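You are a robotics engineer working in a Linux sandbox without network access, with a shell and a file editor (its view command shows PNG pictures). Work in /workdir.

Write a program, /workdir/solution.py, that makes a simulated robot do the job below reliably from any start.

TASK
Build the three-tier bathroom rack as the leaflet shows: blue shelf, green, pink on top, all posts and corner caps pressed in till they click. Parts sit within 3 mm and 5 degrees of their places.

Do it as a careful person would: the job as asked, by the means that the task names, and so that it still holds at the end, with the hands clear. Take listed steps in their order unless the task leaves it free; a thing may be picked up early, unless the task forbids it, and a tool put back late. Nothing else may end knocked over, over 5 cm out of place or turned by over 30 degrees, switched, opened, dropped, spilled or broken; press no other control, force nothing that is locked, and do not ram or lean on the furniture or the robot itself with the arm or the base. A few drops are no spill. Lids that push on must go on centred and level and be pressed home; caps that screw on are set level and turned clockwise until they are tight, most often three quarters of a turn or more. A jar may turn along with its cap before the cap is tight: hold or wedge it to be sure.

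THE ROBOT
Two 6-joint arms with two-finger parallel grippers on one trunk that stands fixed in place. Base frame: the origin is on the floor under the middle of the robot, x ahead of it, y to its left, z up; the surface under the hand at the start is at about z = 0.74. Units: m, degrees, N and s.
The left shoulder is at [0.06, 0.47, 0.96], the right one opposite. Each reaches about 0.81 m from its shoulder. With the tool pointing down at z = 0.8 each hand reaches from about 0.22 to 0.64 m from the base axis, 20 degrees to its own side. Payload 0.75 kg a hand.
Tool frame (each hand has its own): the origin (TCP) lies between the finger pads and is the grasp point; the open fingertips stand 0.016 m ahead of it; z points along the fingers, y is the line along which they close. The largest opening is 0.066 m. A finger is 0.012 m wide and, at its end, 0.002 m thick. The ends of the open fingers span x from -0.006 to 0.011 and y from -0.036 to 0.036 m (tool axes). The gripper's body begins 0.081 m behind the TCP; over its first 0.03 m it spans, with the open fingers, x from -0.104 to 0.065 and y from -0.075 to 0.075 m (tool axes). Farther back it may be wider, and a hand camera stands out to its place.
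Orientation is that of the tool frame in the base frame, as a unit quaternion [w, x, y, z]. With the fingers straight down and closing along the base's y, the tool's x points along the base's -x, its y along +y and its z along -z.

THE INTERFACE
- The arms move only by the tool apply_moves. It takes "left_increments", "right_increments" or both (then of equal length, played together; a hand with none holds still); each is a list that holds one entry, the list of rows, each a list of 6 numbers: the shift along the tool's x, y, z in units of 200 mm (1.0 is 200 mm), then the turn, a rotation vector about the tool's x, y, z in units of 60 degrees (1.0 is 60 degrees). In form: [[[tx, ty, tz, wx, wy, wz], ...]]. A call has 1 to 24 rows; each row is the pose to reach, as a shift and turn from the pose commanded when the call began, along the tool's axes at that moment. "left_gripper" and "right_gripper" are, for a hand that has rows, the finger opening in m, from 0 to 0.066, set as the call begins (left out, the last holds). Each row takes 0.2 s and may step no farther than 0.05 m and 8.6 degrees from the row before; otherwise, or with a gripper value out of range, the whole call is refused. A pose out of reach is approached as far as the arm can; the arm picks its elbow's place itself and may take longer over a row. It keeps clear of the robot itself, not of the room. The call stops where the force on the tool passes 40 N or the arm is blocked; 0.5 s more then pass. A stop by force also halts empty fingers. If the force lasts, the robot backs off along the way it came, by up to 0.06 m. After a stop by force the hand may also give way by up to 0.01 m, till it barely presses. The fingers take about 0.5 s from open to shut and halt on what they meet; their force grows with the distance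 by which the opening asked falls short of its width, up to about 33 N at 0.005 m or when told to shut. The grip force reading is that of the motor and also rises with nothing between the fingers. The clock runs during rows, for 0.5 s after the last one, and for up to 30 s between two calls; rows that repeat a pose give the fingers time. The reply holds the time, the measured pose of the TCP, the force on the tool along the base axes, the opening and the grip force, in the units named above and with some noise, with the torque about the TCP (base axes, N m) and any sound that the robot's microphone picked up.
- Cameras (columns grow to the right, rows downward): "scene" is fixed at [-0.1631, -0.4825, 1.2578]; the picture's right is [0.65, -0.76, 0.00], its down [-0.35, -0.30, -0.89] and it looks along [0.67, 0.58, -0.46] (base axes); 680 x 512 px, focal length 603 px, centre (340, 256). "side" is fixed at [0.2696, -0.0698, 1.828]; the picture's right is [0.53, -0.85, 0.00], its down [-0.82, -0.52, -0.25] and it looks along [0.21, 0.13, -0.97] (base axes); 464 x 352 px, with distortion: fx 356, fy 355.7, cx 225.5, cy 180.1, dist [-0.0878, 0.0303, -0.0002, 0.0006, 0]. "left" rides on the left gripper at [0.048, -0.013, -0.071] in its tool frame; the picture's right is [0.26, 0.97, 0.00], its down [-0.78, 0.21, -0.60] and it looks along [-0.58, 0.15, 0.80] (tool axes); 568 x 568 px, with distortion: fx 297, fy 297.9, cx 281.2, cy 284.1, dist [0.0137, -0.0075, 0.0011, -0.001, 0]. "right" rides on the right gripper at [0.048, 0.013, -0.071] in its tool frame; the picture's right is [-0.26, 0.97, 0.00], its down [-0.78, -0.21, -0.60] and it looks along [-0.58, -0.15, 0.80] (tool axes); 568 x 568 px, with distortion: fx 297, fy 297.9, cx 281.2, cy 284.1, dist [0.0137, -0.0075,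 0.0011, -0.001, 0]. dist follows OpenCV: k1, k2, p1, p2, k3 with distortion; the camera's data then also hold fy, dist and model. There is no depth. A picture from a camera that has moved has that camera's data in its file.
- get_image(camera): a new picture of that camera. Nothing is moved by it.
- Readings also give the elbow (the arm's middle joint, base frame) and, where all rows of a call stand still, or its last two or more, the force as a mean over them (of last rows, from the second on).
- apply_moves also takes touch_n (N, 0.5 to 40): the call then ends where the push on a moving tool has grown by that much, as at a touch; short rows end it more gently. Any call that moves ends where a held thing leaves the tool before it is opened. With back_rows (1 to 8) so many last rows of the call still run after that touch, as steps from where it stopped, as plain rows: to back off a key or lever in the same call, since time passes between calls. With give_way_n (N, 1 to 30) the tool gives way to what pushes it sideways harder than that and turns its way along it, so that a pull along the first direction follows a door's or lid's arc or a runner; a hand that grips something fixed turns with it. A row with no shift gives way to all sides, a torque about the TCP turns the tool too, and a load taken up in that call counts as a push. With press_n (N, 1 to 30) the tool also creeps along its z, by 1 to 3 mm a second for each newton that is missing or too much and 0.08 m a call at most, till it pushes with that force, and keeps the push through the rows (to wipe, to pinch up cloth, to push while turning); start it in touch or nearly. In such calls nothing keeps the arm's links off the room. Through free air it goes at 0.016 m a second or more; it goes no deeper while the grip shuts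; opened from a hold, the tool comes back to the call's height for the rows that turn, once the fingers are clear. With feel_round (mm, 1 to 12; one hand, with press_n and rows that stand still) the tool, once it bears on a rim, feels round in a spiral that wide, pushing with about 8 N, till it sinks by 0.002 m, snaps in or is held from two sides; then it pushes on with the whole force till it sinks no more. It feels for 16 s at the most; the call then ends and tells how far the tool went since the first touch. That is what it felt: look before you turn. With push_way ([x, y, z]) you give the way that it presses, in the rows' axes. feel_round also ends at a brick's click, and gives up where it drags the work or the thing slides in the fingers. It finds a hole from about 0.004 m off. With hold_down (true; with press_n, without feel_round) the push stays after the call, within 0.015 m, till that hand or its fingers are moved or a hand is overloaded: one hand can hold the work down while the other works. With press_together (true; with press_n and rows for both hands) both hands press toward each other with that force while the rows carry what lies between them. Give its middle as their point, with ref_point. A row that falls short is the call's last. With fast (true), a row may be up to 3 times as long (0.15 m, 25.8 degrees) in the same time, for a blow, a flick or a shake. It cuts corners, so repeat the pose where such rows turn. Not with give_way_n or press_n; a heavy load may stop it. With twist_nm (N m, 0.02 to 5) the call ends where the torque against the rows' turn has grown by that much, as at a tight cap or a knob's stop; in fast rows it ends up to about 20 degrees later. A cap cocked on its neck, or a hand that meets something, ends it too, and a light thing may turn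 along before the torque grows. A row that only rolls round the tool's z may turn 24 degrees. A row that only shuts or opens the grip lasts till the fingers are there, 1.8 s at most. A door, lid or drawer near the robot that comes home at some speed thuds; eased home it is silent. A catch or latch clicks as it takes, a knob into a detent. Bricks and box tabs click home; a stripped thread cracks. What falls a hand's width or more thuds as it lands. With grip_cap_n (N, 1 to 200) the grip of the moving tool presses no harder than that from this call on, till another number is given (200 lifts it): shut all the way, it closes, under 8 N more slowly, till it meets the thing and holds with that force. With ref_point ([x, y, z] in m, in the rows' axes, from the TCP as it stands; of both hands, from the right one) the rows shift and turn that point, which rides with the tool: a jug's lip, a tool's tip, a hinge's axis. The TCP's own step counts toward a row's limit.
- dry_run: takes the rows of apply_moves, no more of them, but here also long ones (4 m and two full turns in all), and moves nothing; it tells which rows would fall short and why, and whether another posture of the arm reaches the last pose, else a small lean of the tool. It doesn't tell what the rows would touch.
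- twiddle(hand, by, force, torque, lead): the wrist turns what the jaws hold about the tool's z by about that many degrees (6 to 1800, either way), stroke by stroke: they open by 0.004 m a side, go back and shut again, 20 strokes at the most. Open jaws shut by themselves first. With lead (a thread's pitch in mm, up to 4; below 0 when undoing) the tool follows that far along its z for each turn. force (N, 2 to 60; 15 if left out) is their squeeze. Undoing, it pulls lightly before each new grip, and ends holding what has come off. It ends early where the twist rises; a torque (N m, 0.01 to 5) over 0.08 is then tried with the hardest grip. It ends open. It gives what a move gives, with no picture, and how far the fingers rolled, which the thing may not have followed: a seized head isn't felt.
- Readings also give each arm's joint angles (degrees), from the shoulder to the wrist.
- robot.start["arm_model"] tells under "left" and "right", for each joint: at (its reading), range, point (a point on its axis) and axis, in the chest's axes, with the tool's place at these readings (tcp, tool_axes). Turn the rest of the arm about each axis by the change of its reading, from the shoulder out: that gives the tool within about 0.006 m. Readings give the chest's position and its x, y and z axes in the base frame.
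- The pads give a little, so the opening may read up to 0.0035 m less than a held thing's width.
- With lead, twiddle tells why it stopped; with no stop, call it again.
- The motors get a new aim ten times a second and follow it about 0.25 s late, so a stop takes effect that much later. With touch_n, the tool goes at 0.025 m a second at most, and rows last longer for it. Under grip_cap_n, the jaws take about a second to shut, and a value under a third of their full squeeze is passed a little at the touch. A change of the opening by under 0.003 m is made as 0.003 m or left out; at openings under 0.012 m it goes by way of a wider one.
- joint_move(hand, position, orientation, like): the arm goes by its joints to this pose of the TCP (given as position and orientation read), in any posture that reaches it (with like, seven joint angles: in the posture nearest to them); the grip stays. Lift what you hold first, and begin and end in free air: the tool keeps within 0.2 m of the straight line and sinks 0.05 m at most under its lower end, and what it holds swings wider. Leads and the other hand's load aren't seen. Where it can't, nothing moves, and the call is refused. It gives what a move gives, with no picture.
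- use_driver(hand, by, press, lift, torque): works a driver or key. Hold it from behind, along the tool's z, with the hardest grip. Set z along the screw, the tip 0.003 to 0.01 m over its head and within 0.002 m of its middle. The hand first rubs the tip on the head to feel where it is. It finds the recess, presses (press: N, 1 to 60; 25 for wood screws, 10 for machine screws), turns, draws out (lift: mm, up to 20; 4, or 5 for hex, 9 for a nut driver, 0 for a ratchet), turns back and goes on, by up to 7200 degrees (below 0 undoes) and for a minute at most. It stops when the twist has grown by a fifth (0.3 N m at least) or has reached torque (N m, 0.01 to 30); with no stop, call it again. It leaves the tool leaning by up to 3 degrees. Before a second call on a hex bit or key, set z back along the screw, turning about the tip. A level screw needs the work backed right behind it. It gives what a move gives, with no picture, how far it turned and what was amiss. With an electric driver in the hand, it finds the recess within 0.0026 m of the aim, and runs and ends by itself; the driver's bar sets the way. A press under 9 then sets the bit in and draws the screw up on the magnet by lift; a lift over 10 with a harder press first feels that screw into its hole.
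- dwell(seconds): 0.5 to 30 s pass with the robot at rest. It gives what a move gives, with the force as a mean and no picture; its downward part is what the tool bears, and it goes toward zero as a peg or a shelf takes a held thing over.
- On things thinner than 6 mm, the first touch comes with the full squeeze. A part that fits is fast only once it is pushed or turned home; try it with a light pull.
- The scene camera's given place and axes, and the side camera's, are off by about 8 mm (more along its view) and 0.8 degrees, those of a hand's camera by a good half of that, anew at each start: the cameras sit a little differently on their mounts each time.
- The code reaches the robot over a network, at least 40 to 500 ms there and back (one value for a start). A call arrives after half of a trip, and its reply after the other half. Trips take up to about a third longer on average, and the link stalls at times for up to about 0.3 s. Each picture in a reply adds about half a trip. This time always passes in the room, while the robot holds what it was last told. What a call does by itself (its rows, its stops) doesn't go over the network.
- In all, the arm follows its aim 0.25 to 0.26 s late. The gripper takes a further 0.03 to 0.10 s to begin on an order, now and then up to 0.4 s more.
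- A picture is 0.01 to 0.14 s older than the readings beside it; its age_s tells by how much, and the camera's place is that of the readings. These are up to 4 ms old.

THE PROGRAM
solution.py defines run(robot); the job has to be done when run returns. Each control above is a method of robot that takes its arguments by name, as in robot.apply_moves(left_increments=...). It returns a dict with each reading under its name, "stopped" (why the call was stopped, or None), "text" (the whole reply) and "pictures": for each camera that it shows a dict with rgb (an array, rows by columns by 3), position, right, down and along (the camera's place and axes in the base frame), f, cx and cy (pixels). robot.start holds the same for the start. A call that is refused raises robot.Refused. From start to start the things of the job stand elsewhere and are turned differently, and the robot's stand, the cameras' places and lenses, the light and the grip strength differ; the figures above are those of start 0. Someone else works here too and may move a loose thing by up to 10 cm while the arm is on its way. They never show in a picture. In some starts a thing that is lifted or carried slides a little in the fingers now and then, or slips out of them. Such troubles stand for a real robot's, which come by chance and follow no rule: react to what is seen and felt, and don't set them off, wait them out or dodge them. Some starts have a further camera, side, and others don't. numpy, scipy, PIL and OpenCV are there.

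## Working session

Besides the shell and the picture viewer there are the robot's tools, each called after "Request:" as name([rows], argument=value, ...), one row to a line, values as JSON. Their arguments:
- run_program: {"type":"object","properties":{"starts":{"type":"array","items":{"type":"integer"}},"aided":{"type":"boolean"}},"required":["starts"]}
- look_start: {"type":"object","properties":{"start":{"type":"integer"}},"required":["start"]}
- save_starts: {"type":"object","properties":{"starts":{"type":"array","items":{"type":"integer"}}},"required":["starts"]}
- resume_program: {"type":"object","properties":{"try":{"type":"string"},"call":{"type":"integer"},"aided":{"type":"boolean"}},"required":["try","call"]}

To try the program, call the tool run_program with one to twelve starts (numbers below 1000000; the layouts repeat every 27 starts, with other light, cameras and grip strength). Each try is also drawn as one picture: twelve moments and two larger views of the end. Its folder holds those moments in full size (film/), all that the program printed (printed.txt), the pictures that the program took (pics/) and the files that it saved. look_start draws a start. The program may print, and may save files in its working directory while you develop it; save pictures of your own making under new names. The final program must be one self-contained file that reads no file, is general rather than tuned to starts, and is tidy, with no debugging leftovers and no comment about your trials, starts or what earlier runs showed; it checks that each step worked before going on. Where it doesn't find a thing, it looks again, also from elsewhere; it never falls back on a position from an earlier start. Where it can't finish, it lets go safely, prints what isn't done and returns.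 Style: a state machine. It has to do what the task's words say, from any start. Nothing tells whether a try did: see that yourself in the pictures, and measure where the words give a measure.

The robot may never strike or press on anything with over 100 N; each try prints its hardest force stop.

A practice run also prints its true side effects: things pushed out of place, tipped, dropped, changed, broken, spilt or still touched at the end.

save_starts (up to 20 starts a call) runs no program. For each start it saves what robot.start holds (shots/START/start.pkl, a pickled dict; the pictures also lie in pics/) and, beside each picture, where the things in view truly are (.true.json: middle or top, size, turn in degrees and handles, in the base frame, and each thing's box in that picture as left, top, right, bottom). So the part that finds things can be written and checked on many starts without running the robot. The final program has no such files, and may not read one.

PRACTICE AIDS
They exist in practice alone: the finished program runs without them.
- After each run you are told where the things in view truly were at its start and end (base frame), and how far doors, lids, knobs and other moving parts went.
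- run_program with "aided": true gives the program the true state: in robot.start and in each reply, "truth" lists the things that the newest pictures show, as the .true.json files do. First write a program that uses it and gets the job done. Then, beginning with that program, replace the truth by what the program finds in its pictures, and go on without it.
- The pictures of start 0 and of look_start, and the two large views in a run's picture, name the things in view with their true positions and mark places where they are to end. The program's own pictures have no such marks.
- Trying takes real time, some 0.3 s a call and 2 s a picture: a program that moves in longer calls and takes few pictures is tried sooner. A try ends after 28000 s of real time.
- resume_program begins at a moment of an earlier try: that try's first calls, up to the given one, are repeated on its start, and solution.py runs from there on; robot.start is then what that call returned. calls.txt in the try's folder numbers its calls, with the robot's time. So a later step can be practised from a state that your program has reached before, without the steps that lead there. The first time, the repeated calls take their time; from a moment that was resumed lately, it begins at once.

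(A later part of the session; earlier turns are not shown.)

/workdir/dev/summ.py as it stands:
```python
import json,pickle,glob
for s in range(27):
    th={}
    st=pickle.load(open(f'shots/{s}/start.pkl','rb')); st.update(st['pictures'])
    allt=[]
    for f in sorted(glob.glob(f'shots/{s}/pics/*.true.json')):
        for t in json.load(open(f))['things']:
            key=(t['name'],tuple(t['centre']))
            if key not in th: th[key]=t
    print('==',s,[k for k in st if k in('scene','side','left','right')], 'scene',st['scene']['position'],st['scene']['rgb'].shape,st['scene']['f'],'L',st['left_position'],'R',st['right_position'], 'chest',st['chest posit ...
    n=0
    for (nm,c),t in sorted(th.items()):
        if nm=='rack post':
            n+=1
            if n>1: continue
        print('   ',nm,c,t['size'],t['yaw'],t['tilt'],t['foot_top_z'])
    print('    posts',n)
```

```bash
cd /workdir; ls; ls src dev runs; cat src/10_geometry.py; cat dev/base1.py
```

```text
dev
pics
runs
shots
solution.py
src
start0
v
dev:
__pycache__
base0.py
base1.py
crop.py
errfit.py
errfit2.py
fitshelf.py
kin0.py
meas.py
mont.py
summ.py
tau.py
vis0.py

runs:
003_start1
004_start0
005_start0
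006_start26
007_start26

src:
10_geometry.py
# ---------------------------------------------------------------- geometry
# Poses are 4x4 matrices. Lengths are in metres, angles in radians.

MM = 0.001
DEG = np.pi / 180
X, Y, Z = np.eye(3)


def norm(v):
    return float(np.linalg.norm(v))


def unit(v):
    v = np.asarray(v, float)
    return v / np.maximum(np.linalg.norm(v, axis=-1, keepdims=True), 1e-12)


def skew(v):
    return np.array([[0, -v[2], v[1]], [v[2], 0, -v[0]], [-v[1], v[0], 0]])


def turn(w):
    """Rotation matrix of a rotation vector."""
    a = norm(w)
    if a < 1e-12:
        return np.eye(3)
    k = skew(np.asarray(w) / a)
    return np.eye(3) + np.sin(a) * k + (1 - np.cos(a)) * (k @ k)


def turn_vector(R):
    return Rotation.from_matrix(R).as_rotvec()


def turn_between(a, b):
    """The shortest rotation that takes direction a to direction b."""
    c = np.cross(unit(a), unit(b))
    angle = np.arctan2(norm(c), unit(a) @ unit(b))
    return turn((unit(c) if norm(c) > 1e-9 else frame_along(a)[:, 0]) * angle)


def angle_between(a, b):
    return float(np.arccos(np.clip(unit(a) @ unit(b), -1, 1)))


def frame_along(z, x=None):
    """Axes with the given z, and x as near to the given x as may be."""
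    z = unit(z)
    if x is None:
        x = X if abs(z[0]) < 0.8 else Y
    y = unit(np.cross(z, x))
    return np.column_stack([np.cross(y, z), y, z])


def pose(R=None, p=(0, 0, 0)):
    T = np.eye(4)
    if R is not None:
        T[:3, :3] = R
    T[:3, 3] = p
    return T


def inverse(T):
    return pose(T[:3, :3].T, -T[:3, :3].T @ T[:3, 3])


def carry(T, P):
    return np.asarray(P) @ T[:3, :3].T + T[:3, 3]


def shifted(T, d):
    return pose(T[:3, :3], T[:3, 3] + d)


def nudged(T, x):
    """T shifted by x[:3] and turned about its own origin by x[3:]."""
    return pose(turn(x[3:]) @ T[:3, :3], T[:3, 3] + x[:3])


def gap(A, B):
    """The nudge that takes pose B to pose A."""
    return np.r_[A[:3, 3] - B[:3, 3], turn_vector(A[:3, :3] @ B[:3, :3].T)]


def flat_pose(x, y, z, yaw):
    return pose(turn(Z * yaw), (x, y, z))


def heading(v):
    return float(np.arctan2(v[1], v[0]))


def level(angle):
    return np.array([np.cos(angle), np.sin(angle), 0.0])


def wrapped(angle, period=2 * np.pi):
    return (angle + period / 2) % period - period / 2


import numpy as np, time, pickle, os, cv2
from scipy.spatial.transform import Rotation
np.set_printoptions(precision=4,suppress=True,linewidth=220)
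exec(open('/workdir/src/10_geometry.py').read())
def q2R(q): return Rotation.from_quat([q[1],q[2],q[3],q[0]]).as_matrix()
def R2q(R):
    q=Rotation.from_matrix(R).as_quat(); return [float(q[3]),float(q[0]),float(q[1]),float(q[2])]
DOWN=np.diag([-1.,1,-1])
def ori(az,tilt=0,roll=0): return turn(Z*az*DEG)@turn(-Y*tilt*DEG)@DOWN@turn(Z*roll*DEG)
J=[0,1,3,4,5,6]
class Kin:
    def __init__(s,m,chest):
        s.at=np.array(m['at'])[J]*DEG;s.pt=np.array(m['point'])[J]+chest;s.ax=unit(np.array(m['axis'])[J])
        u,_,v=np.linalg.svd(np.array(m['tool_axes']).T);s.T0=pose(u@v,np.array(m['tcp'])+chest);s.rng=np.array(m['range'])[J]*DEG
    def fk(s,q,jac=False):
        T=np.eye(4);A=[];P=[]
        for i in range(6):
            A.append(T[:3,:3]@s.ax[i]);P.append(carry(T,s.pt[i]))
            D=turn(s.ax[i]*(q[i]-s.at[i]));T=T@pose(D,s.pt[i]-D@s.pt[i])
        T=T@s.T0
        if jac:
            A=np.array(A);P=np.array(P)
            return T,np.vstack([np.cross(A,T[:3,3]-P).T,A.T])
        return T
    def ik(s,T,q):
        q=np.array(q,float)
        for i in range(80):
            B,Jm=s.fk(q,True);e=gap(T,B)
            if np.abs(e).max()<1e-6:return q
            d=np.linalg.solve(Jm.T@Jm+1e-5*np.eye(6),Jm.T@e);q+=d*min(1,.3/np.abs(d).max())
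        return None
LOG=[]
class Arm:
    def __init__(s,robot,h):
        s.r=robot;s.h=h;s.k=Kin(robot.start['arm_model'][h],np.array([0,0,.96]));s.read(robot.start);s.qc=s.q.copy()
        s.sh=s.k.pt[1]
    def read(s,r):
        s.last=r;s.T=pose(q2R(r[s.h+'_orientation']),r[s.h+'_position']);q=np.array(r[s.h+'_joint angles'])[J]*DEG
        B,Jm=s.k.fk(q,True);Wt=np.diag([1/.0002]*3+[1/.002]*3);A=Wt@Jm
        s.q=q+np.linalg.solve(A.T@A+np.eye(6)/(.05*DEG)**2,A.T@Wt@gap(s.T,B))
        s.F=np.array(r[s.h+'_contact_force']);s.M=np.array(r[s.h+'_moment']);s.w=r[s.h+'_grip_width']
    def az(s,p): return heading(np.array(p)-s.sh)/DEG
    def play(s,qs,grip=None,tag='',**kw):
        for i in range(0,len(qs),20):
            I=inverse(s.k.fk(s.qc));rows=[]
            for q in qs[i:i+20]:
                D=I@s.k.fk(q);rows.append([float(x) for x in np.r_[D[:3,3]/.2,turn_vector(D[:3,:3])/(60*DEG)]])
            a={s.h+'_increments':[rows]}
            if grip is not None:a[s.h+'_gripper']=grip
            r=s.r.apply_moves(**a,**kw);q0=s.q;s.qc=q.copy();s.read(r);r.update(h=s.h,qc=s.qc,q=s.q,q0=q0,tag=tag);LOG.append(r);s.show(r,tag)
        return r
    def show(s,r,tag=''):
        extra=[l for l in r['text'].split('\n') if not l.startswith(('right_','left_','chest','time_s','left joints','right joints'))]
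        print(len(LOG)-1,tag,s.h,'t',r['time_s'],'p',s.T[:3,3],'q',(s.q/DEG).round(2),'c-q',((s.qc-s.q)/DEG).round(2),'F',s.F,'w',s.w,r['stopped'] or '',extra or '')
    def goq(s,q,hold=1,**kw):
        n=1
        while True:
            qs=[s.qc+(q-s.qc)*(i+1)/n for i in range(n)];Ts=[s.k.fk(x) for x in [s.qc]+qs]
            g=np.array([gap(a,b) for a,b in zip(Ts,Ts[1:])])
            if np.linalg.norm(g[:,:3],axis=1).max()<.04 and np.linalg.norm(g[:,3:],axis=1).max()<8*DEG and np.abs(q-s.qc).max()/n<10*DEG:break
            n+=1
        return s.play(qs+[q]*hold,**kw)
    def solve(s,p,R):
        sg=-1 if s.h=='left' else 1
        q=s.k.ik(pose(R,p),np.array([sg*s.az(p),25,85,0,60,0])*DEG)
        if q is None: return None
        q[5]=wrapped(q[5])
        return q if (q>s.k.rng[:,0]).all() and (q<s.k.rng[:,1]).all() and q[2]>20*DEG and q[4]>12*DEG and abs(q[3])<100*DEG else None
    def go(s,p,R,**kw): return s.goq(s.solve(p,R),**kw)
    def pic(s,c=None):
        r=s.r.get_image(camera=c or s.h);r.update(h=s.h,q=s.q,qc=s.qc,w=s.w);LOG.append(r);print(len(LOG)-1,'pic',c or s.h);return r
def save(): pickle.dump(LOG,open('log.pkl','wb'))
```

```bash
cd /workdir; cat dev/vis0.py; cat solution.py; cat dev/errfit2.py
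```

```text
import numpy as np,cv2
from scipy.spatial.transform import Rotation
exec(open('/workdir/src/10_geometry.py').read())
class View:
    def __init__(self,pic):
        self.rgb=np.asarray(pic['rgb'],np.float32)
        self.f=np.array([pic['f'],pic.get('fy',pic['f'])]);self.c=np.array([pic['cx'],pic['cy']])
        self.dist=np.asarray(pic.get('dist',np.zeros(5)),float)
        u,_,v=np.linalg.svd(np.column_stack([pic['right'],pic['down'],pic['along']]))
        self.T=pose(u@v,pic['position'])
    def project(self,P):
        z=np.maximum(P[...,2],1e-3);x=np.clip(P[...,0]/z,-1.7,1.7);y=np.clip(P[...,1]/z,-1.7,1.7)
        k1,k2,p1,p2,k3=self.dist;r=x*x+y*y;g=1+r*(k1+r*(k2+r*k3))
        return np.stack([x*g+2*p1*x*y+p2*(r+2*x*x),y*g+p1*(r+2*y*y)+2*p2*x*y],-1)*self.f+self.c
    def rays(self,uv):
        K=np.array([[self.f[0],0,self.c[0]],[0,self.f[1],self.c[1]],[0,0,1]])
        n=cv2.undistortPoints(np.asarray(uv,float).reshape(-1,1,2),K,self.dist)[:,0]
        return np.c_[n,np.ones(len(n))]
def sample(img,uv):
    uv=uv.astype(np.float32)
    return cv2.remap(img,uv[...,0],uv[...,1],cv2.INTER_CUBIC,borderMode=cv2.BORDER_REPLICATE)
def edges(chan,uv,n,reach):
    s=np.arange(-reach-1,reach+1.01,.5);t=np.c_[-n[:,1],n[:,0]]
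    line=uv[:,None]+n[:,None]*s[None,:,None]
    prof=sum(sample(chan,line+k*t[:,None]) for k in(-1,0,1))/3
    g=prof[:,2:]-prof[:,:-2];s=s[1:-1]
    peak=(g[:,1:-1]>=g[:,2:])&(g[:,1:-1]>g[:,:-2])
    sc=np.where(peak,g[:,1:-1],0)*np.exp(-.5*(s[1:-1]/reach)**2)
    i=sc.argmax(1)+1;k=np.arange(len(i));a,b,c=g[k,i-1],g[k,i],g[k,i+1]
    return s[i]+.25*np.clip((a-c)/np.minimum(a-2*b+c,-1e-6),-1,1),np.where(sc.max(1)>0,b,0)
def normals(v,P,D,S):
    uv=v.project(P);t=unit(v.project(P+D*1e-4)-uv);n=np.c_[-t[:,1],t[:,0]]
    return uv,n*np.sign(((v.project(P+S*1e-4)-uv)*n).sum(1))[:,None]
PAR=dict(L=105,W=70,hx=93,hy=58,rim=3.2,rt=10.5,rch=7.5,rh=6.3,dch=1.3,df=31,pitch=9.5,sw=2.9,y1=20.3,y2=26.5,y3=60)
def shelf(p):
    out=[]
    def line(a,b,side,kind,n):
        a,b=np.array(a,float),np.array(b,float)
        for t in (np.arange(n)+.5)/n: out.append((a+(b-a)*t,unit(b-a),side,kind))
    def arc(c,r,a0,a1,sg,kind,n):
        for a in a0+(a1-a0)*(np.arange(n)+.5)/n: out.append((np.array(c)+r*level(a),level(a+np.pi/2),sg*level(a),kind))
    for s in(1,-1):
        line((-90,s*p['W'],0),(90,s*p['W'],0),-s*Y,0,40);line((s*p['L'],-55,0),(s*p['L'],55,0),-s*X,0,25)
        line((-82,s*(p['W']-p['rim']),0),(82,s*(p['W']-p['rim']),0),s*Y,1,30);line((s*(p['L']-p['rim']),-47,0),(s*(p['L']-p['rim']),47,0),s*X,1,18)
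        for t in(1,-1):
            c=(s*p['hx'],t*p['hy'],0);a=np.arctan2(t,s)
            arc(c,p['L']-p['hx'],a-.8,a+.8,-1,0,6);arc(c,p['rt'],a+np.pi-1.5,a+np.pi+1.5,-1,2,10)
            arc(c,p['rch'],0,2*np.pi,1,3,16);arc((c[0],c[1],-p['dch']),p['rh'],0,2*np.pi,1,4,16)
    for i in range(-9,10):
        x=i*p['pitch'];z=-p['df']
        for y0,y1 in((-p['y3'],-p['y2']),(-p['y1'],p['y1']),(p['y2'],p['y3'])):
            for s in(1,-1): line((x+s*p['sw']/2,y0+2,z),(x+s*p['sw']/2,y1-2,z),s*X,5,3)
            line((x-1,y0,z),(x+1,y0,z),-Y,6,1);line((x-1,y1,z),(x+1,y1,z),Y,6,1)
    P,D,S,K=map(np.array,zip(*out))
    return P*MM,D,S,K
def shelf_vis(P,K,eye):
    ok=np.ones(len(P),bool);fl=K>=5
    top=P+(eye-P)*(-P[:,2]/(eye[2]-P[:,2]))[:,None]
    ok&=~fl|((np.abs(top[:,0])<.099)&(np.abs(top[:,1])<.064))
    for s in(1,-1):
        for t in(1,-1):
            c=np.array([s*.093,t*.058]);d=top[:,:2]-P[:,:2];u=np.clip(((c-P[:,:2])*d).sum(1)/np.maximum((d*d).sum(1),1e-12),0,1)
            ok&=~fl|(np.linalg.norm(P[:,:2]+d*u[:,None]-c,axis=1)>.013)
    return ok
TINT={'blue':(-1,0,1),'green':(-1,1.2,-.2),'pink':(.5,-1.2,.9)}
def chan_of(v,col): 
    c=v.rgb@np.array(TINT[col],np.float32)
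    return cv2.GaussianBlur(np.maximum(c,-10)+0.25*v.rgb[...,{'blue':2,'green':1,'pink':2}[col]],(0,0),.6)
def free_mask(v,col):
    r=cv2.GaussianBlur(v.rgb,(0,0),1.);dark=(r.max(2)-r.min(2)<12)&(r.max(2)<60)
    dark=cv2.morphologyEx(dark.astype(np.uint8),cv2.MORPH_OPEN,np.ones((17,17),np.uint8))
    m=1-cv2.dilate(dark,np.ones((11,11),np.uint8));m[:4]=0;m[-4:]=0;m[:,:4]=0;m[:,-4:]=0
    return m
def measure(v,chan,mask,T,model,reach):
    P,D,S,K=model;Pc=carry(T,P);R=T[:3,:3]
    uv,n=normals(v,Pc,D@R.T,S@R.T)
    ij=np.clip(np.rint(uv).astype(int),0,mask.shape[0]-1)
    ok=shelf_vis(P,K,inverse(T)[:3,3])&(Pc[:,2]>.02)&(mask[ij[:,1],ij[:,0]]>0)
    idx=np.nonzero(ok)[0]
    if len(idx)<10: return idx,None,None,None
    d,g=edges(chan,uv[idx],n[idx],reach)
    return idx,uv[idx]+n[idx]*d[:,None],n[idx],g
def fit(v,chan,mask,T,model,reaches=(8,6,4,3,2,2),kinds=None):
    for r in reaches:
        idx,m,n,g=measure(v,chan,mask,T,model,r)
        if m is None: return T,0,0
        w0=np.clip(g/np.percentile(g,70),0,1)
        if kinds is not None and r>3: w0=w0*np.isin(model[3][idx],kinds)
        for it in range(4):
            Pc=carry(T,model[0][idx]);e=((m-v.project(Pc))*n).sum(1)
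            a=np.c_[n*v.f/Pc[:,2:],-(n*v.f*Pc[:,:2]).sum(1)/Pc[:,2]**2]
            Jm=np.c_[a,np.cross(Pc-T[:3,3],a)]
            w=w0/(1+(e/(r/4))**2)
            H=(Jm*w[:,None]).T@Jm+np.diag([1/.01**2]*3+[1/.05**2]*3)
            T=nudged(T,np.linalg.solve(H,(Jm*w[:,None]).T@e))
    return T,(w0*(np.abs(e)<.8)).sum(),len(idx)
def draw(v,T,P,s=2,im=None,col=(0,255,255)):
    if im is None: im=cv2.resize(np.clip(v.rgb[...,::-1]*(200/np.percentile(v.rgb.max(2),95)),0,255).astype(np.uint8),None,fx=s,fy=s,interpolation=cv2.INTER_CUBIC)
    for u in v.project(carry(T,P)): cv2.circle(im,tuple(np.rint(((u+.5)*s-.5)*4).astype(int)),4,col,-1,cv2.LINE_AA,2)
    return im
def search(v,chan,mask,T0,model,Rw):
    best=None
    for dx in(-.018,-.009,0,.009,.018):
        for dy in(-.016,-.008,0,.008,.016):
            T=nudged(T0,np.r_[T0[:3,:3]@[dx,dy,0],0,0,0])
            T,sc,n=fit(v,chan,mask,T,model,(12,8,6,4,3,2,2),(0,1,2,3,4,6))
            if best is None or sc>best[1]:best=(T,sc,n)
    return best
import sys;sys.path.insert(0,'/workdir/dev')
from base1 import *
def run(robot):
    LOG.append(robot.start);rng=np.random.default_rng(0)
    L=Arm(robot,'left');R=Arm(robot,'right')
    r=robot.dry_run(left_increments=[[[0,0,0,0,0,0],[-2,0,0,0,0,0]]]);print(r)
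    for p,t in(((.40,.2,.9),0),((.32,.40,1.0),0),((.5,.1,.9),20)):
        L.go(p,ori(L.az(p),t));q0=L.qc.copy()
        for i in range(16):
            amp=np.array([.5,2,1.6,1,1.2,1.2])*DEG
            L.goq(q0+amp*rng.uniform(-1,1,6),hold=0 if i%2 else 2,tag="id")
        L.goq(q0+amp)
        for i in range(4):
            r=robot.dwell(seconds=2);L.read(r);L.show(r,'dwell')
    p=(.40,.2,.9)
    T=pose(ori(L.az(p)),p);r=robot.joint_move(hand='left',position=list(p),orientation=R2q(T[:3,:3]));L.qc=L.solve(p,T[:3,:3]);L.read(r);L.show(r,'jm')
    L.play([L.qc]*2)
    p=(.402,.2,.9)
    T=pose(ori(L.az(p)),p);r=robot.joint_move(hand='left',position=list(p),orientation=R2q(T[:3,:3]));L.qc=L.solve(p,T[:3,:3]);L.read(r);L.show(r,'jm')
    tr={t['name']:t for t in robot.start['truth']}
    R.go((.35,-.45,1.0),ori(0))
    for A,n in((L,45),(R,25)):
        for i in range(n):
            while True:
                nm=rng.choice(['blue shelf','green shelf','pink shelf']) if A is L else 'blue shelf'
                c=np.array(tr[nm]['centre']);p=c+[rng.uniform(-.15,.05),rng.uniform(-.25,.15),rng.uniform(.15,.33)]
                if p[0]>.56 or p[0]<.25:continue
                Rr=ori(A.az(p)+rng.uniform(-40,40),rng.uniform(-25,40),rng.uniform(-120,120));q=A.solve(p,Rr)
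                if q is None:continue
                T=pose(Rr,p);cp=carry(T,[.048,0,-.071]);d=Rr@unit([-.25,0,.97])
                if angle_between(d,c-cp)<22*DEG and min(A.k.fk(A.qc+(q-A.qc)*u)[2,3] for u in np.linspace(0,1,9))>.89:break
            A.goq(q,hold=2);A.pic()
        if A is L:
            L.go((.35,.5,1.0),ori(0))
    save()
import sys,pickle;sys.path.insert(0,'dev')
from base1 import *
from scipy.optimize import least_squares
obs,W,am=pickle.load(open(sys.argv[1],'rb'))
L=pickle.load(open(sys.argv[2],'rb'))
K={h:Kin(am[h],np.array([0,0,.96])) for h in am}
cols=list(W)
def grav(k,q):
    # torque-like features: moment about each axis of point masses further out
    T=np.eye(4);A=[];P=[];Ts=[]
    for i in range(6):
        A.append(T[:3,:3]@k.ax[i]);P.append(carry(T,k.pt[i]))
        D=turn(k.ax[i]*(q[i]-k.at[i]));T=T@pose(D,k.pt[i]-D@k.pt[i])
    T=T@k.T0
    ms=[(1,.8,(P[1]+P[2])/2),(2,.75,(P[2]+P[4])/2),(4,.2,carry(T,[0,0,-.16])),(5,.6,carry(T,[-.01,0,-.10]))]
    return np.array([sum(m*9.81*A[i]@np.cross(c-P[i],-Z) for j,m,c in ms if j>=i) for i in range(6)])
for h in K:
    o=[x for x in obs if x['h']==h and x['n']>350 and x['i']!=116]
    for x in o:
        x['g']=grav(K[h],x['q']);x['he']=inverse(K[h].fk(x['q']))@x['cam'];j=x['i']-1
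        x['dq']=np.sign(x['q']-L[j]['q0'])
    he=np.array([gap(x['he'],o[0]['he']) for x in o]);print(h,'he scatter',he.std(0)*1000,'g',np.array([x['g'] for x in o]).mean(0),np.array([x['g'] for x in o]).std(0))
    def model(feats,geo=False):
        def res(p,full=False):
            out=[]
            k=K[h]
            if geo:
                import copy;k=copy.deepcopy(k);g=p[-36:].reshape(6,6);k.ax=unit(k.ax+g[:,:3]*DEG);k.pt=k.pt+g[:,3:]*MM
            for x in o:
                dq=sum(p[15+6*j:21+6*j]*f(x) for j,f in enumerate(feats))*DEG
                Tt=k.fk(x['q']+dq)@x['he']@nudged(np.eye(4),np.r_[p[:3]*MM,p[3:6]*DEG])
                c=cols.index(x['col']);Wc=nudged(W[x['col']],np.r_[p[6+3*c:8+3*c]*MM,0,0,0,p[8+3*c]*DEG])
                e=gap(Tt@x['T'],Wc);out.append(np.r_[e[:3]/MM,e[3:]/DEG])
            out=np.array(out)
            if full:return out
            return np.r_[(out*[1,1,1,5,5,5]).ravel(),p[6:15]/.4,p[:3]/4,p[3:6]/.5,p[15:]/3]
        s=least_squares(res,np.zeros(15+6*len(feats)+36*geo),loss='soft_l1');r=res(s.x,True)
        print('  rms',np.sqrt((r**2).mean(0)).round(2),'he',s.x[:6].round(1),'obj',s.x[6:15].round(1));print(s.x[15:].reshape(-1,6).round(2));return r
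    one=lambda x:np.ones(6)
    model([one]);model([one,lambda x:x['g']]);model([one,lambda x:x['g'],lambda x:np.tanh(x['g']/.03)]);model([one,lambda x:x['g'],lambda x:x['dq']])
    r=model([one,lambda x:x['g'],lambda x:np.tanh(x['g']/.03),lambda x:x['dq']])
    r=model([one,lambda x:x['g'],lambda x:np.tanh(x['g']/.03),lambda x:x['dq'],lambda x:x['q'],lambda x:np.cos(x['q'])])
```

View /workdir/start0/pics/000_scene.png

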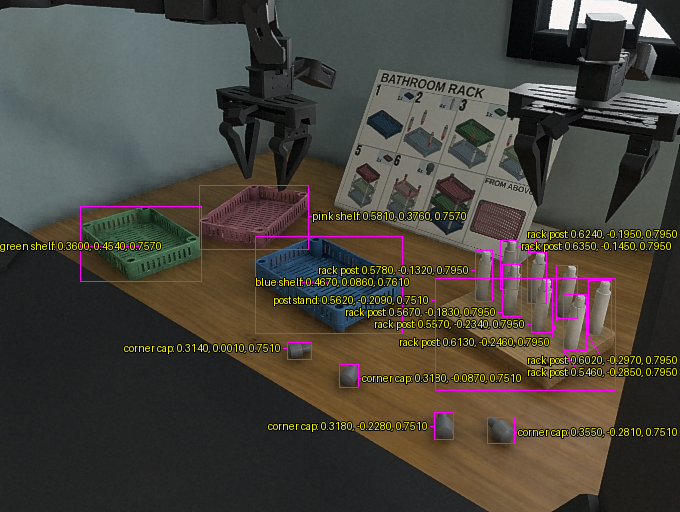

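```bash
cd /workdir; ls v runs/005_start0 runs/005_start0/pics; cat runs/005_start0/calls.txt | head -60; python3 dev/summ.py | head -60
```

```text
runs/005_start0:
calls.txt
film
film.png
log.pkl
pics
printed.txt
solution.py

runs/005_start0/pics:
000_left.json
000_left.png
000_right.json
000_right.png
000_scene.json
000_scene.png
000_side.json
000_side.png
002_left.json
002_left.png
004_left.json
004_left.png
007_left.json
007_left.png
009_left.json
009_left.png
012_left.json
012_left.png
014_left.json
014_left.png
016_left.json
016_left.png
019_left.json
019_left.png
021_left.json
021_left.png
025_left.json
025_left.png
027_left.json
027_left.png
030_left.json
030_left.png
032_right.json
032_right.png
035_right.json
035_right.png
037_right.json
037_right.png
040_right.json
040_right.png
043_right.json
043_right.png
046_right.json
046_right.png

v:
a.png
b.png
c.png
data.pkl
err26.pkl
1 1.5 s apply_moves
2 1.9 s get_image
3 3.5 s apply_moves
4 3.9 s get_image
5 6.3 s apply_moves
6 6.7 s get_image
7 8.9 s apply_moves
8 9.3 s get_image
9 11.5 s apply_moves
10 11.8 s get_image
11 13.9 s apply_moves
12 14.3 s get_image
13 16.1 s apply_moves
14 16.4 s get_image
15 20.3 s apply_moves
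16 20.6 s get_image
17 22.5 s apply_moves
18 22.8 s get_image
19 25.5 s apply_moves
20 28.0 s apply_moves
21 28.3 s get_image
22 30.2 s apply_moves
23 30.6 s get_image
24 33.0 s apply_moves
25 33.3 s get_image
26 35.4 s apply_moves
27 35.7 s get_image
28 37.3 s apply_moves
29 37.7 s get_image
30 39.7 s apply_moves
31 40.1 s get_image
32 41.7 s apply_moves
33 42.0 s get_image
34 44.1 s apply_moves
35 46.4 s apply_moves
36 46.7 s get_image
37 50.3 s apply_moves
38 50.7 s get_image
39 52.6 s apply_moves
== 0 ['scene', 'right', 'left', 'side'] scene [-0.1631 -0.4825  1.2578] (512, 680, 3) 603.3 L [0.3456, 0.0768, 0.9808] R [0.4137, -0.2999, 1.0244] chest [-0.0, 0.0, 0.96] (568, 568, 3) 297.0
    blue shelf (0.467, 0.086, 0.761) [0.21, 0.14, 0.042] 83.0 0 [0.74, 0.782]
    corner cap (0.314, 0.001, 0.751) [0.022, 0.022, 0.032] -29.0 90 [0.74, 0.762]
    corner cap (0.318, -0.228, 0.751) [0.022, 0.022, 0.032] 35.0 90 [0.74, 0.762]
    corner cap (0.318, -0.087, 0.751) [0.022, 0.022, 0.032] 20.0 90 [0.74, 0.762]
    corner cap (0.355, -0.281, 0.751) [0.022, 0.022, 0.032] 67.0 90 [0.74, 0.762]
    green shelf (0.36, 0.454, 0.757) [0.21, 0.14, 0.034] 83.0 0 [0.74, 0.774]
    pink shelf (0.581, 0.376, 0.757) [0.21, 0.14, 0.034] 18.0 0 [0.74, 0.774]
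    post stand (0.562, -0.209, 0.751) [0.2, 0.16, 0.022] -102.0 0 [0.74, 0.762]
    rack post (0.546, -0.285, 0.795) [0.018, 0.018, 0.094] 78.0 0 [0.748, 0.842]
    posts 8
== 1 ['scene', 'right', 'left', 'side'] scene [ 0.0433 -0.5818  1.2222] (512, 680, 3) 697.3 L [0.3283, 0.1328, 1.0562] R [0.269, -0.1094, 1.0666] chest [-0.0, 0.0002, 0.9599] (568, 568, 3) 297.0
    blue shelf (0.537, 0.255, 0.761) [0.21, 0.14, 0.042] 1.0 0 [0.74, 0.782]
    corner cap (0.316, -0.138, 0.751) [0.022, 0.022, 0.032] 16.0 90 [0.74, 0.762]
    corner cap (0.402, -0.22, 0.751) [0.022, 0.022, 0.032] -43.0 90 [0.74, 0.762]
    corner cap (0.628, -0.105, 0.751) [0.022, 0.022, 0.032] 55.0 90 [0.74, 0.762]
    corner cap (0.635, 0.062, 0.751) [0.022, 0.022, 0.032] -60.0 90 [0.74, 0.762]
    green shelf (0.41, 0.531, 0.757) [0.21, 0.14, 0.034] -60.0 0 [0.74, 0.774]
    pink shelf (0.637, 0.533, 0.757) [0.21, 0.14, 0.034] -87.0 0 [0.74, 0.774]
    post stand (0.438, -0.055, 0.751) [0.2, 0.16, 0.022] -91.0 0 [0.74, 0.762]
    rack post (0.437, -0.133, 0.795) [0.018, 0.018, 0.094] 89.0 0 [0.748, 0.842]
    posts 8
== 2 ['scene', 'right', 'left', 'side'] scene [ 0.2457 -0.7421  1.2836] (512, 680, 3) 561.5 L [0.345, 0.0805, 1.0424] R [0.384, -0.2816, 1.0682] chest [-0.0001, 0.0002, 0.96] (568, 568, 3) 297.0
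    blue shelf (0.473, 0.133, 0.761) [0.21, 0.14, 0.042] 34.0 0 [0.74, 0.782]
    corner cap (0.306, -0.124, 0.751) [0.022, 0.022, 0.032] 2.0 90 [0.74, 0.762]
    corner cap (0.337, -0.326, 0.751) [0.022, 0.022, 0.032] -87.0 90 [0.74, 0.762]
    corner cap (0.345, -0.175, 0.751) [0.022, 0.022, 0.032] -114.0 90 [0.74, 0.762]
    corner cap (0.629, -0.228, 0.751) [0.022, 0.022, 0.032] 75.0 90 [0.74, 0.762]
    green shelf (0.371, 0.416, 0.757) [0.21, 0.14, 0.034] -87.0 0 [0.74, 0.774]
    pink shelf (0.609, 0.41, 0.757) [0.21, 0.14, 0.034] -155.0 0 [0.74, 0.774]
    post stand (0.488, -0.173, 0.751) [0.2, 0.16, 0.022] -79.0 0 [0.74, 0.762]
    rack post (0.474, -0.097, 0.795) [0.018, 0.018, 0.094] 101.0 0 [0.748, 0.842]
    posts 8
== 3 ['scene', 'right', 'left', 'side'] scene [ 0.6375 -0.6269  1.2692] (512, 680, 3) 554.5 L [0.2706, 0.1035, 1.0774] R [0.3763, -0.1819, 0.994] chest [0.0, -0.0001, 0.96] (568, 568, 3) 297.0
    blue shelf (0.496, 0.214, 0.761) [0.21, 0.14, 0.042] 146.0 0 [0.74, 0.782]
    corner cap (0.308, -0.023, 0.751) [0.022, 0.022, 0.032] 82.0 90 [0.74, 0.762]
    corner cap (0.393, -0.167, 0.751) [0.022, 0.022, 0.032] -49.0 90 [0.74, 0.762]
    corner cap (0.449, -0.211, 0.751) [0.022, 0.022, 0.032] -32.0 90 [0.74, 0.762]
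    corner cap (0.577, -0.206, 0.751) [0.022, 0.022, 0.032] 72.0 90 [0.74, 0.762]
    green shelf (0.378, 0.482, 0.757) [0.21, 0.14, 0.034] 98.0 0 [0.74, 0.774]
    pink shelf (0.658, 0.533, 0.757) [0.21, 0.14, 0.034] 44.0 0 [0.74, 0.774]
    post stand (0.491, -0.088, 0.751) [0.2, 0.16, 0.022] -89.0 0 [0.74, 0.762]
    rack post (0.489, -0.01, 0.795) [0.018, 0.018, 0.094] 91.0 0 [0.748, 0.842]
    posts 8
== 4 ['scene', 'right', 'left', 'side'] scene [-0.141  -0.3779  1.1568] (512, 680, 3) 669.9 L [0.4265, 0.3495, 1.0067] R [0.2774, -0.0864, 1.0809] chest [0.0001, 0.0, 0.96] (568, 568, 3) 297.0
    blue shelf (0.563, 0.258, 0.761) [0.21, 0.14, 0.042] 27.0 0 [0.74, 0.782]
    corner cap (0.341, 0.182, 0.751) [0.022, 0.022, 0.032] -161.0 90 [0.74, 0.762]
    corner cap (0.345, -0.007, 0.751) [0.022, 0.022, 0.032] -92.0 90 [0.738, 0.763]
    corner cap (0.525, -0.123, 0.751) [0.022, 0.022, 0.032] -154.0 90 [0.74, 0.762]
    corner cap (0.62, 0.092, 0.751) [0.022, 0.022, 0.032] -26.0 90 [0.74, 0.762]
    green shelf (0.364, 0.536, 0.757) [0.21, 0.14, 0.034] 100.0 0 [0.74, 0.774]
    pink shelf (0.576, 0.52, 0.757) [0.21, 0.14, 0.034] 84.0 0 [0.74, 0.774]
    post stand (0.452, 0.028, 0.751) [0.2, 0.16, 0.022] -93.0 0 [0.74, 0.762]
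    rack post (0.448, -0.05, 0.795) [0.018, 0.018, 0.094] 87.0 0 [0.748, 0.842]
    posts 8
== 5 ['scene', 'right', 'left', 'side'] scene [-0.2516 -0.4464  1.1204] (512, 680, 3) 624.9 L [0.3226, 0.146, 1.049] R [0.3368, -0.1086, 1.0183] chest [-0.0, -0.0, 0.96] (568, 568, 3) 297.0
    blue shelf (0.392, 0.234, 0.761) [0.21, 0.14, 0.042] 122.0 0 [0.74, 0.782]
    corner cap (0.289, 0.068, 0.751) [0.022, 0.022, 0.032] 176.0 90 [0.74, 0.762]
    corner cap (0.396, 0.04, 0.751) [0.022, 0.022, 0.032] 60.0 90 [0.74, 0.762]
    corner cap (0.545, -0.258, 0.751) [0.022, 0.022, 0.032] 152.0 90 [0.74, 0.762]Traceback (most recent call last):
  File "/workdir/dev/summ.py", line 16, in <module>
    print('   ',nm,c,t['size'],t['yaw'],t['tilt'],t['foot_top_z'])
    ~~~~~^^^^^^^^^^^^^^^^^^^^^^^^^^^^^^^^^^^^^^^^^^^^^^^^^^^^^^^^^
BrokenPipeError: [Errno 32] Broken pipe
```

```bash
cd /workdir; cat dev/mont.py; python3 dev/mont.py v/a.png 3 568 runs/005_start0/pics/{002_left,009_left,014_left,032_right,035_right,040_right}.png; python3 dev/mont.py v/b.png 3 568 runs/005_start0/pics/{019_left,021_left,025_left,037_right,043_right,046_right}.png
```

```text
import sys,cv2,numpy as np
def mont(files,out,cols=3,w=600):
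    ims=[]
    for f in files:
        im=cv2.imread(f) if isinstance(f,str) else f
        h=int(im.shape[0]*w/im.shape[1]); ims.append(cv2.resize(im,(w,h),interpolation=cv2.INTER_AREA if w<im.shape[1] else cv2.INTER_CUBIC))
    H=max(i.shape[0] for i in ims)
    ims=[np.pad(i,((0,H-i.shape[0]),(0,0),(0,0))) for i in ims]
    while len(ims)%cols: ims.append(np.zeros_like(ims[0]))
    cv2.imwrite(out,np.vstack([np.hstack(ims[i:i+cols]) for i in range(0,len(ims),cols)]))
if __name__=='__main__':
    mont(sys.argv[4:],sys.argv[1],int(sys.argv[2]),int(sys.argv[3]))
```

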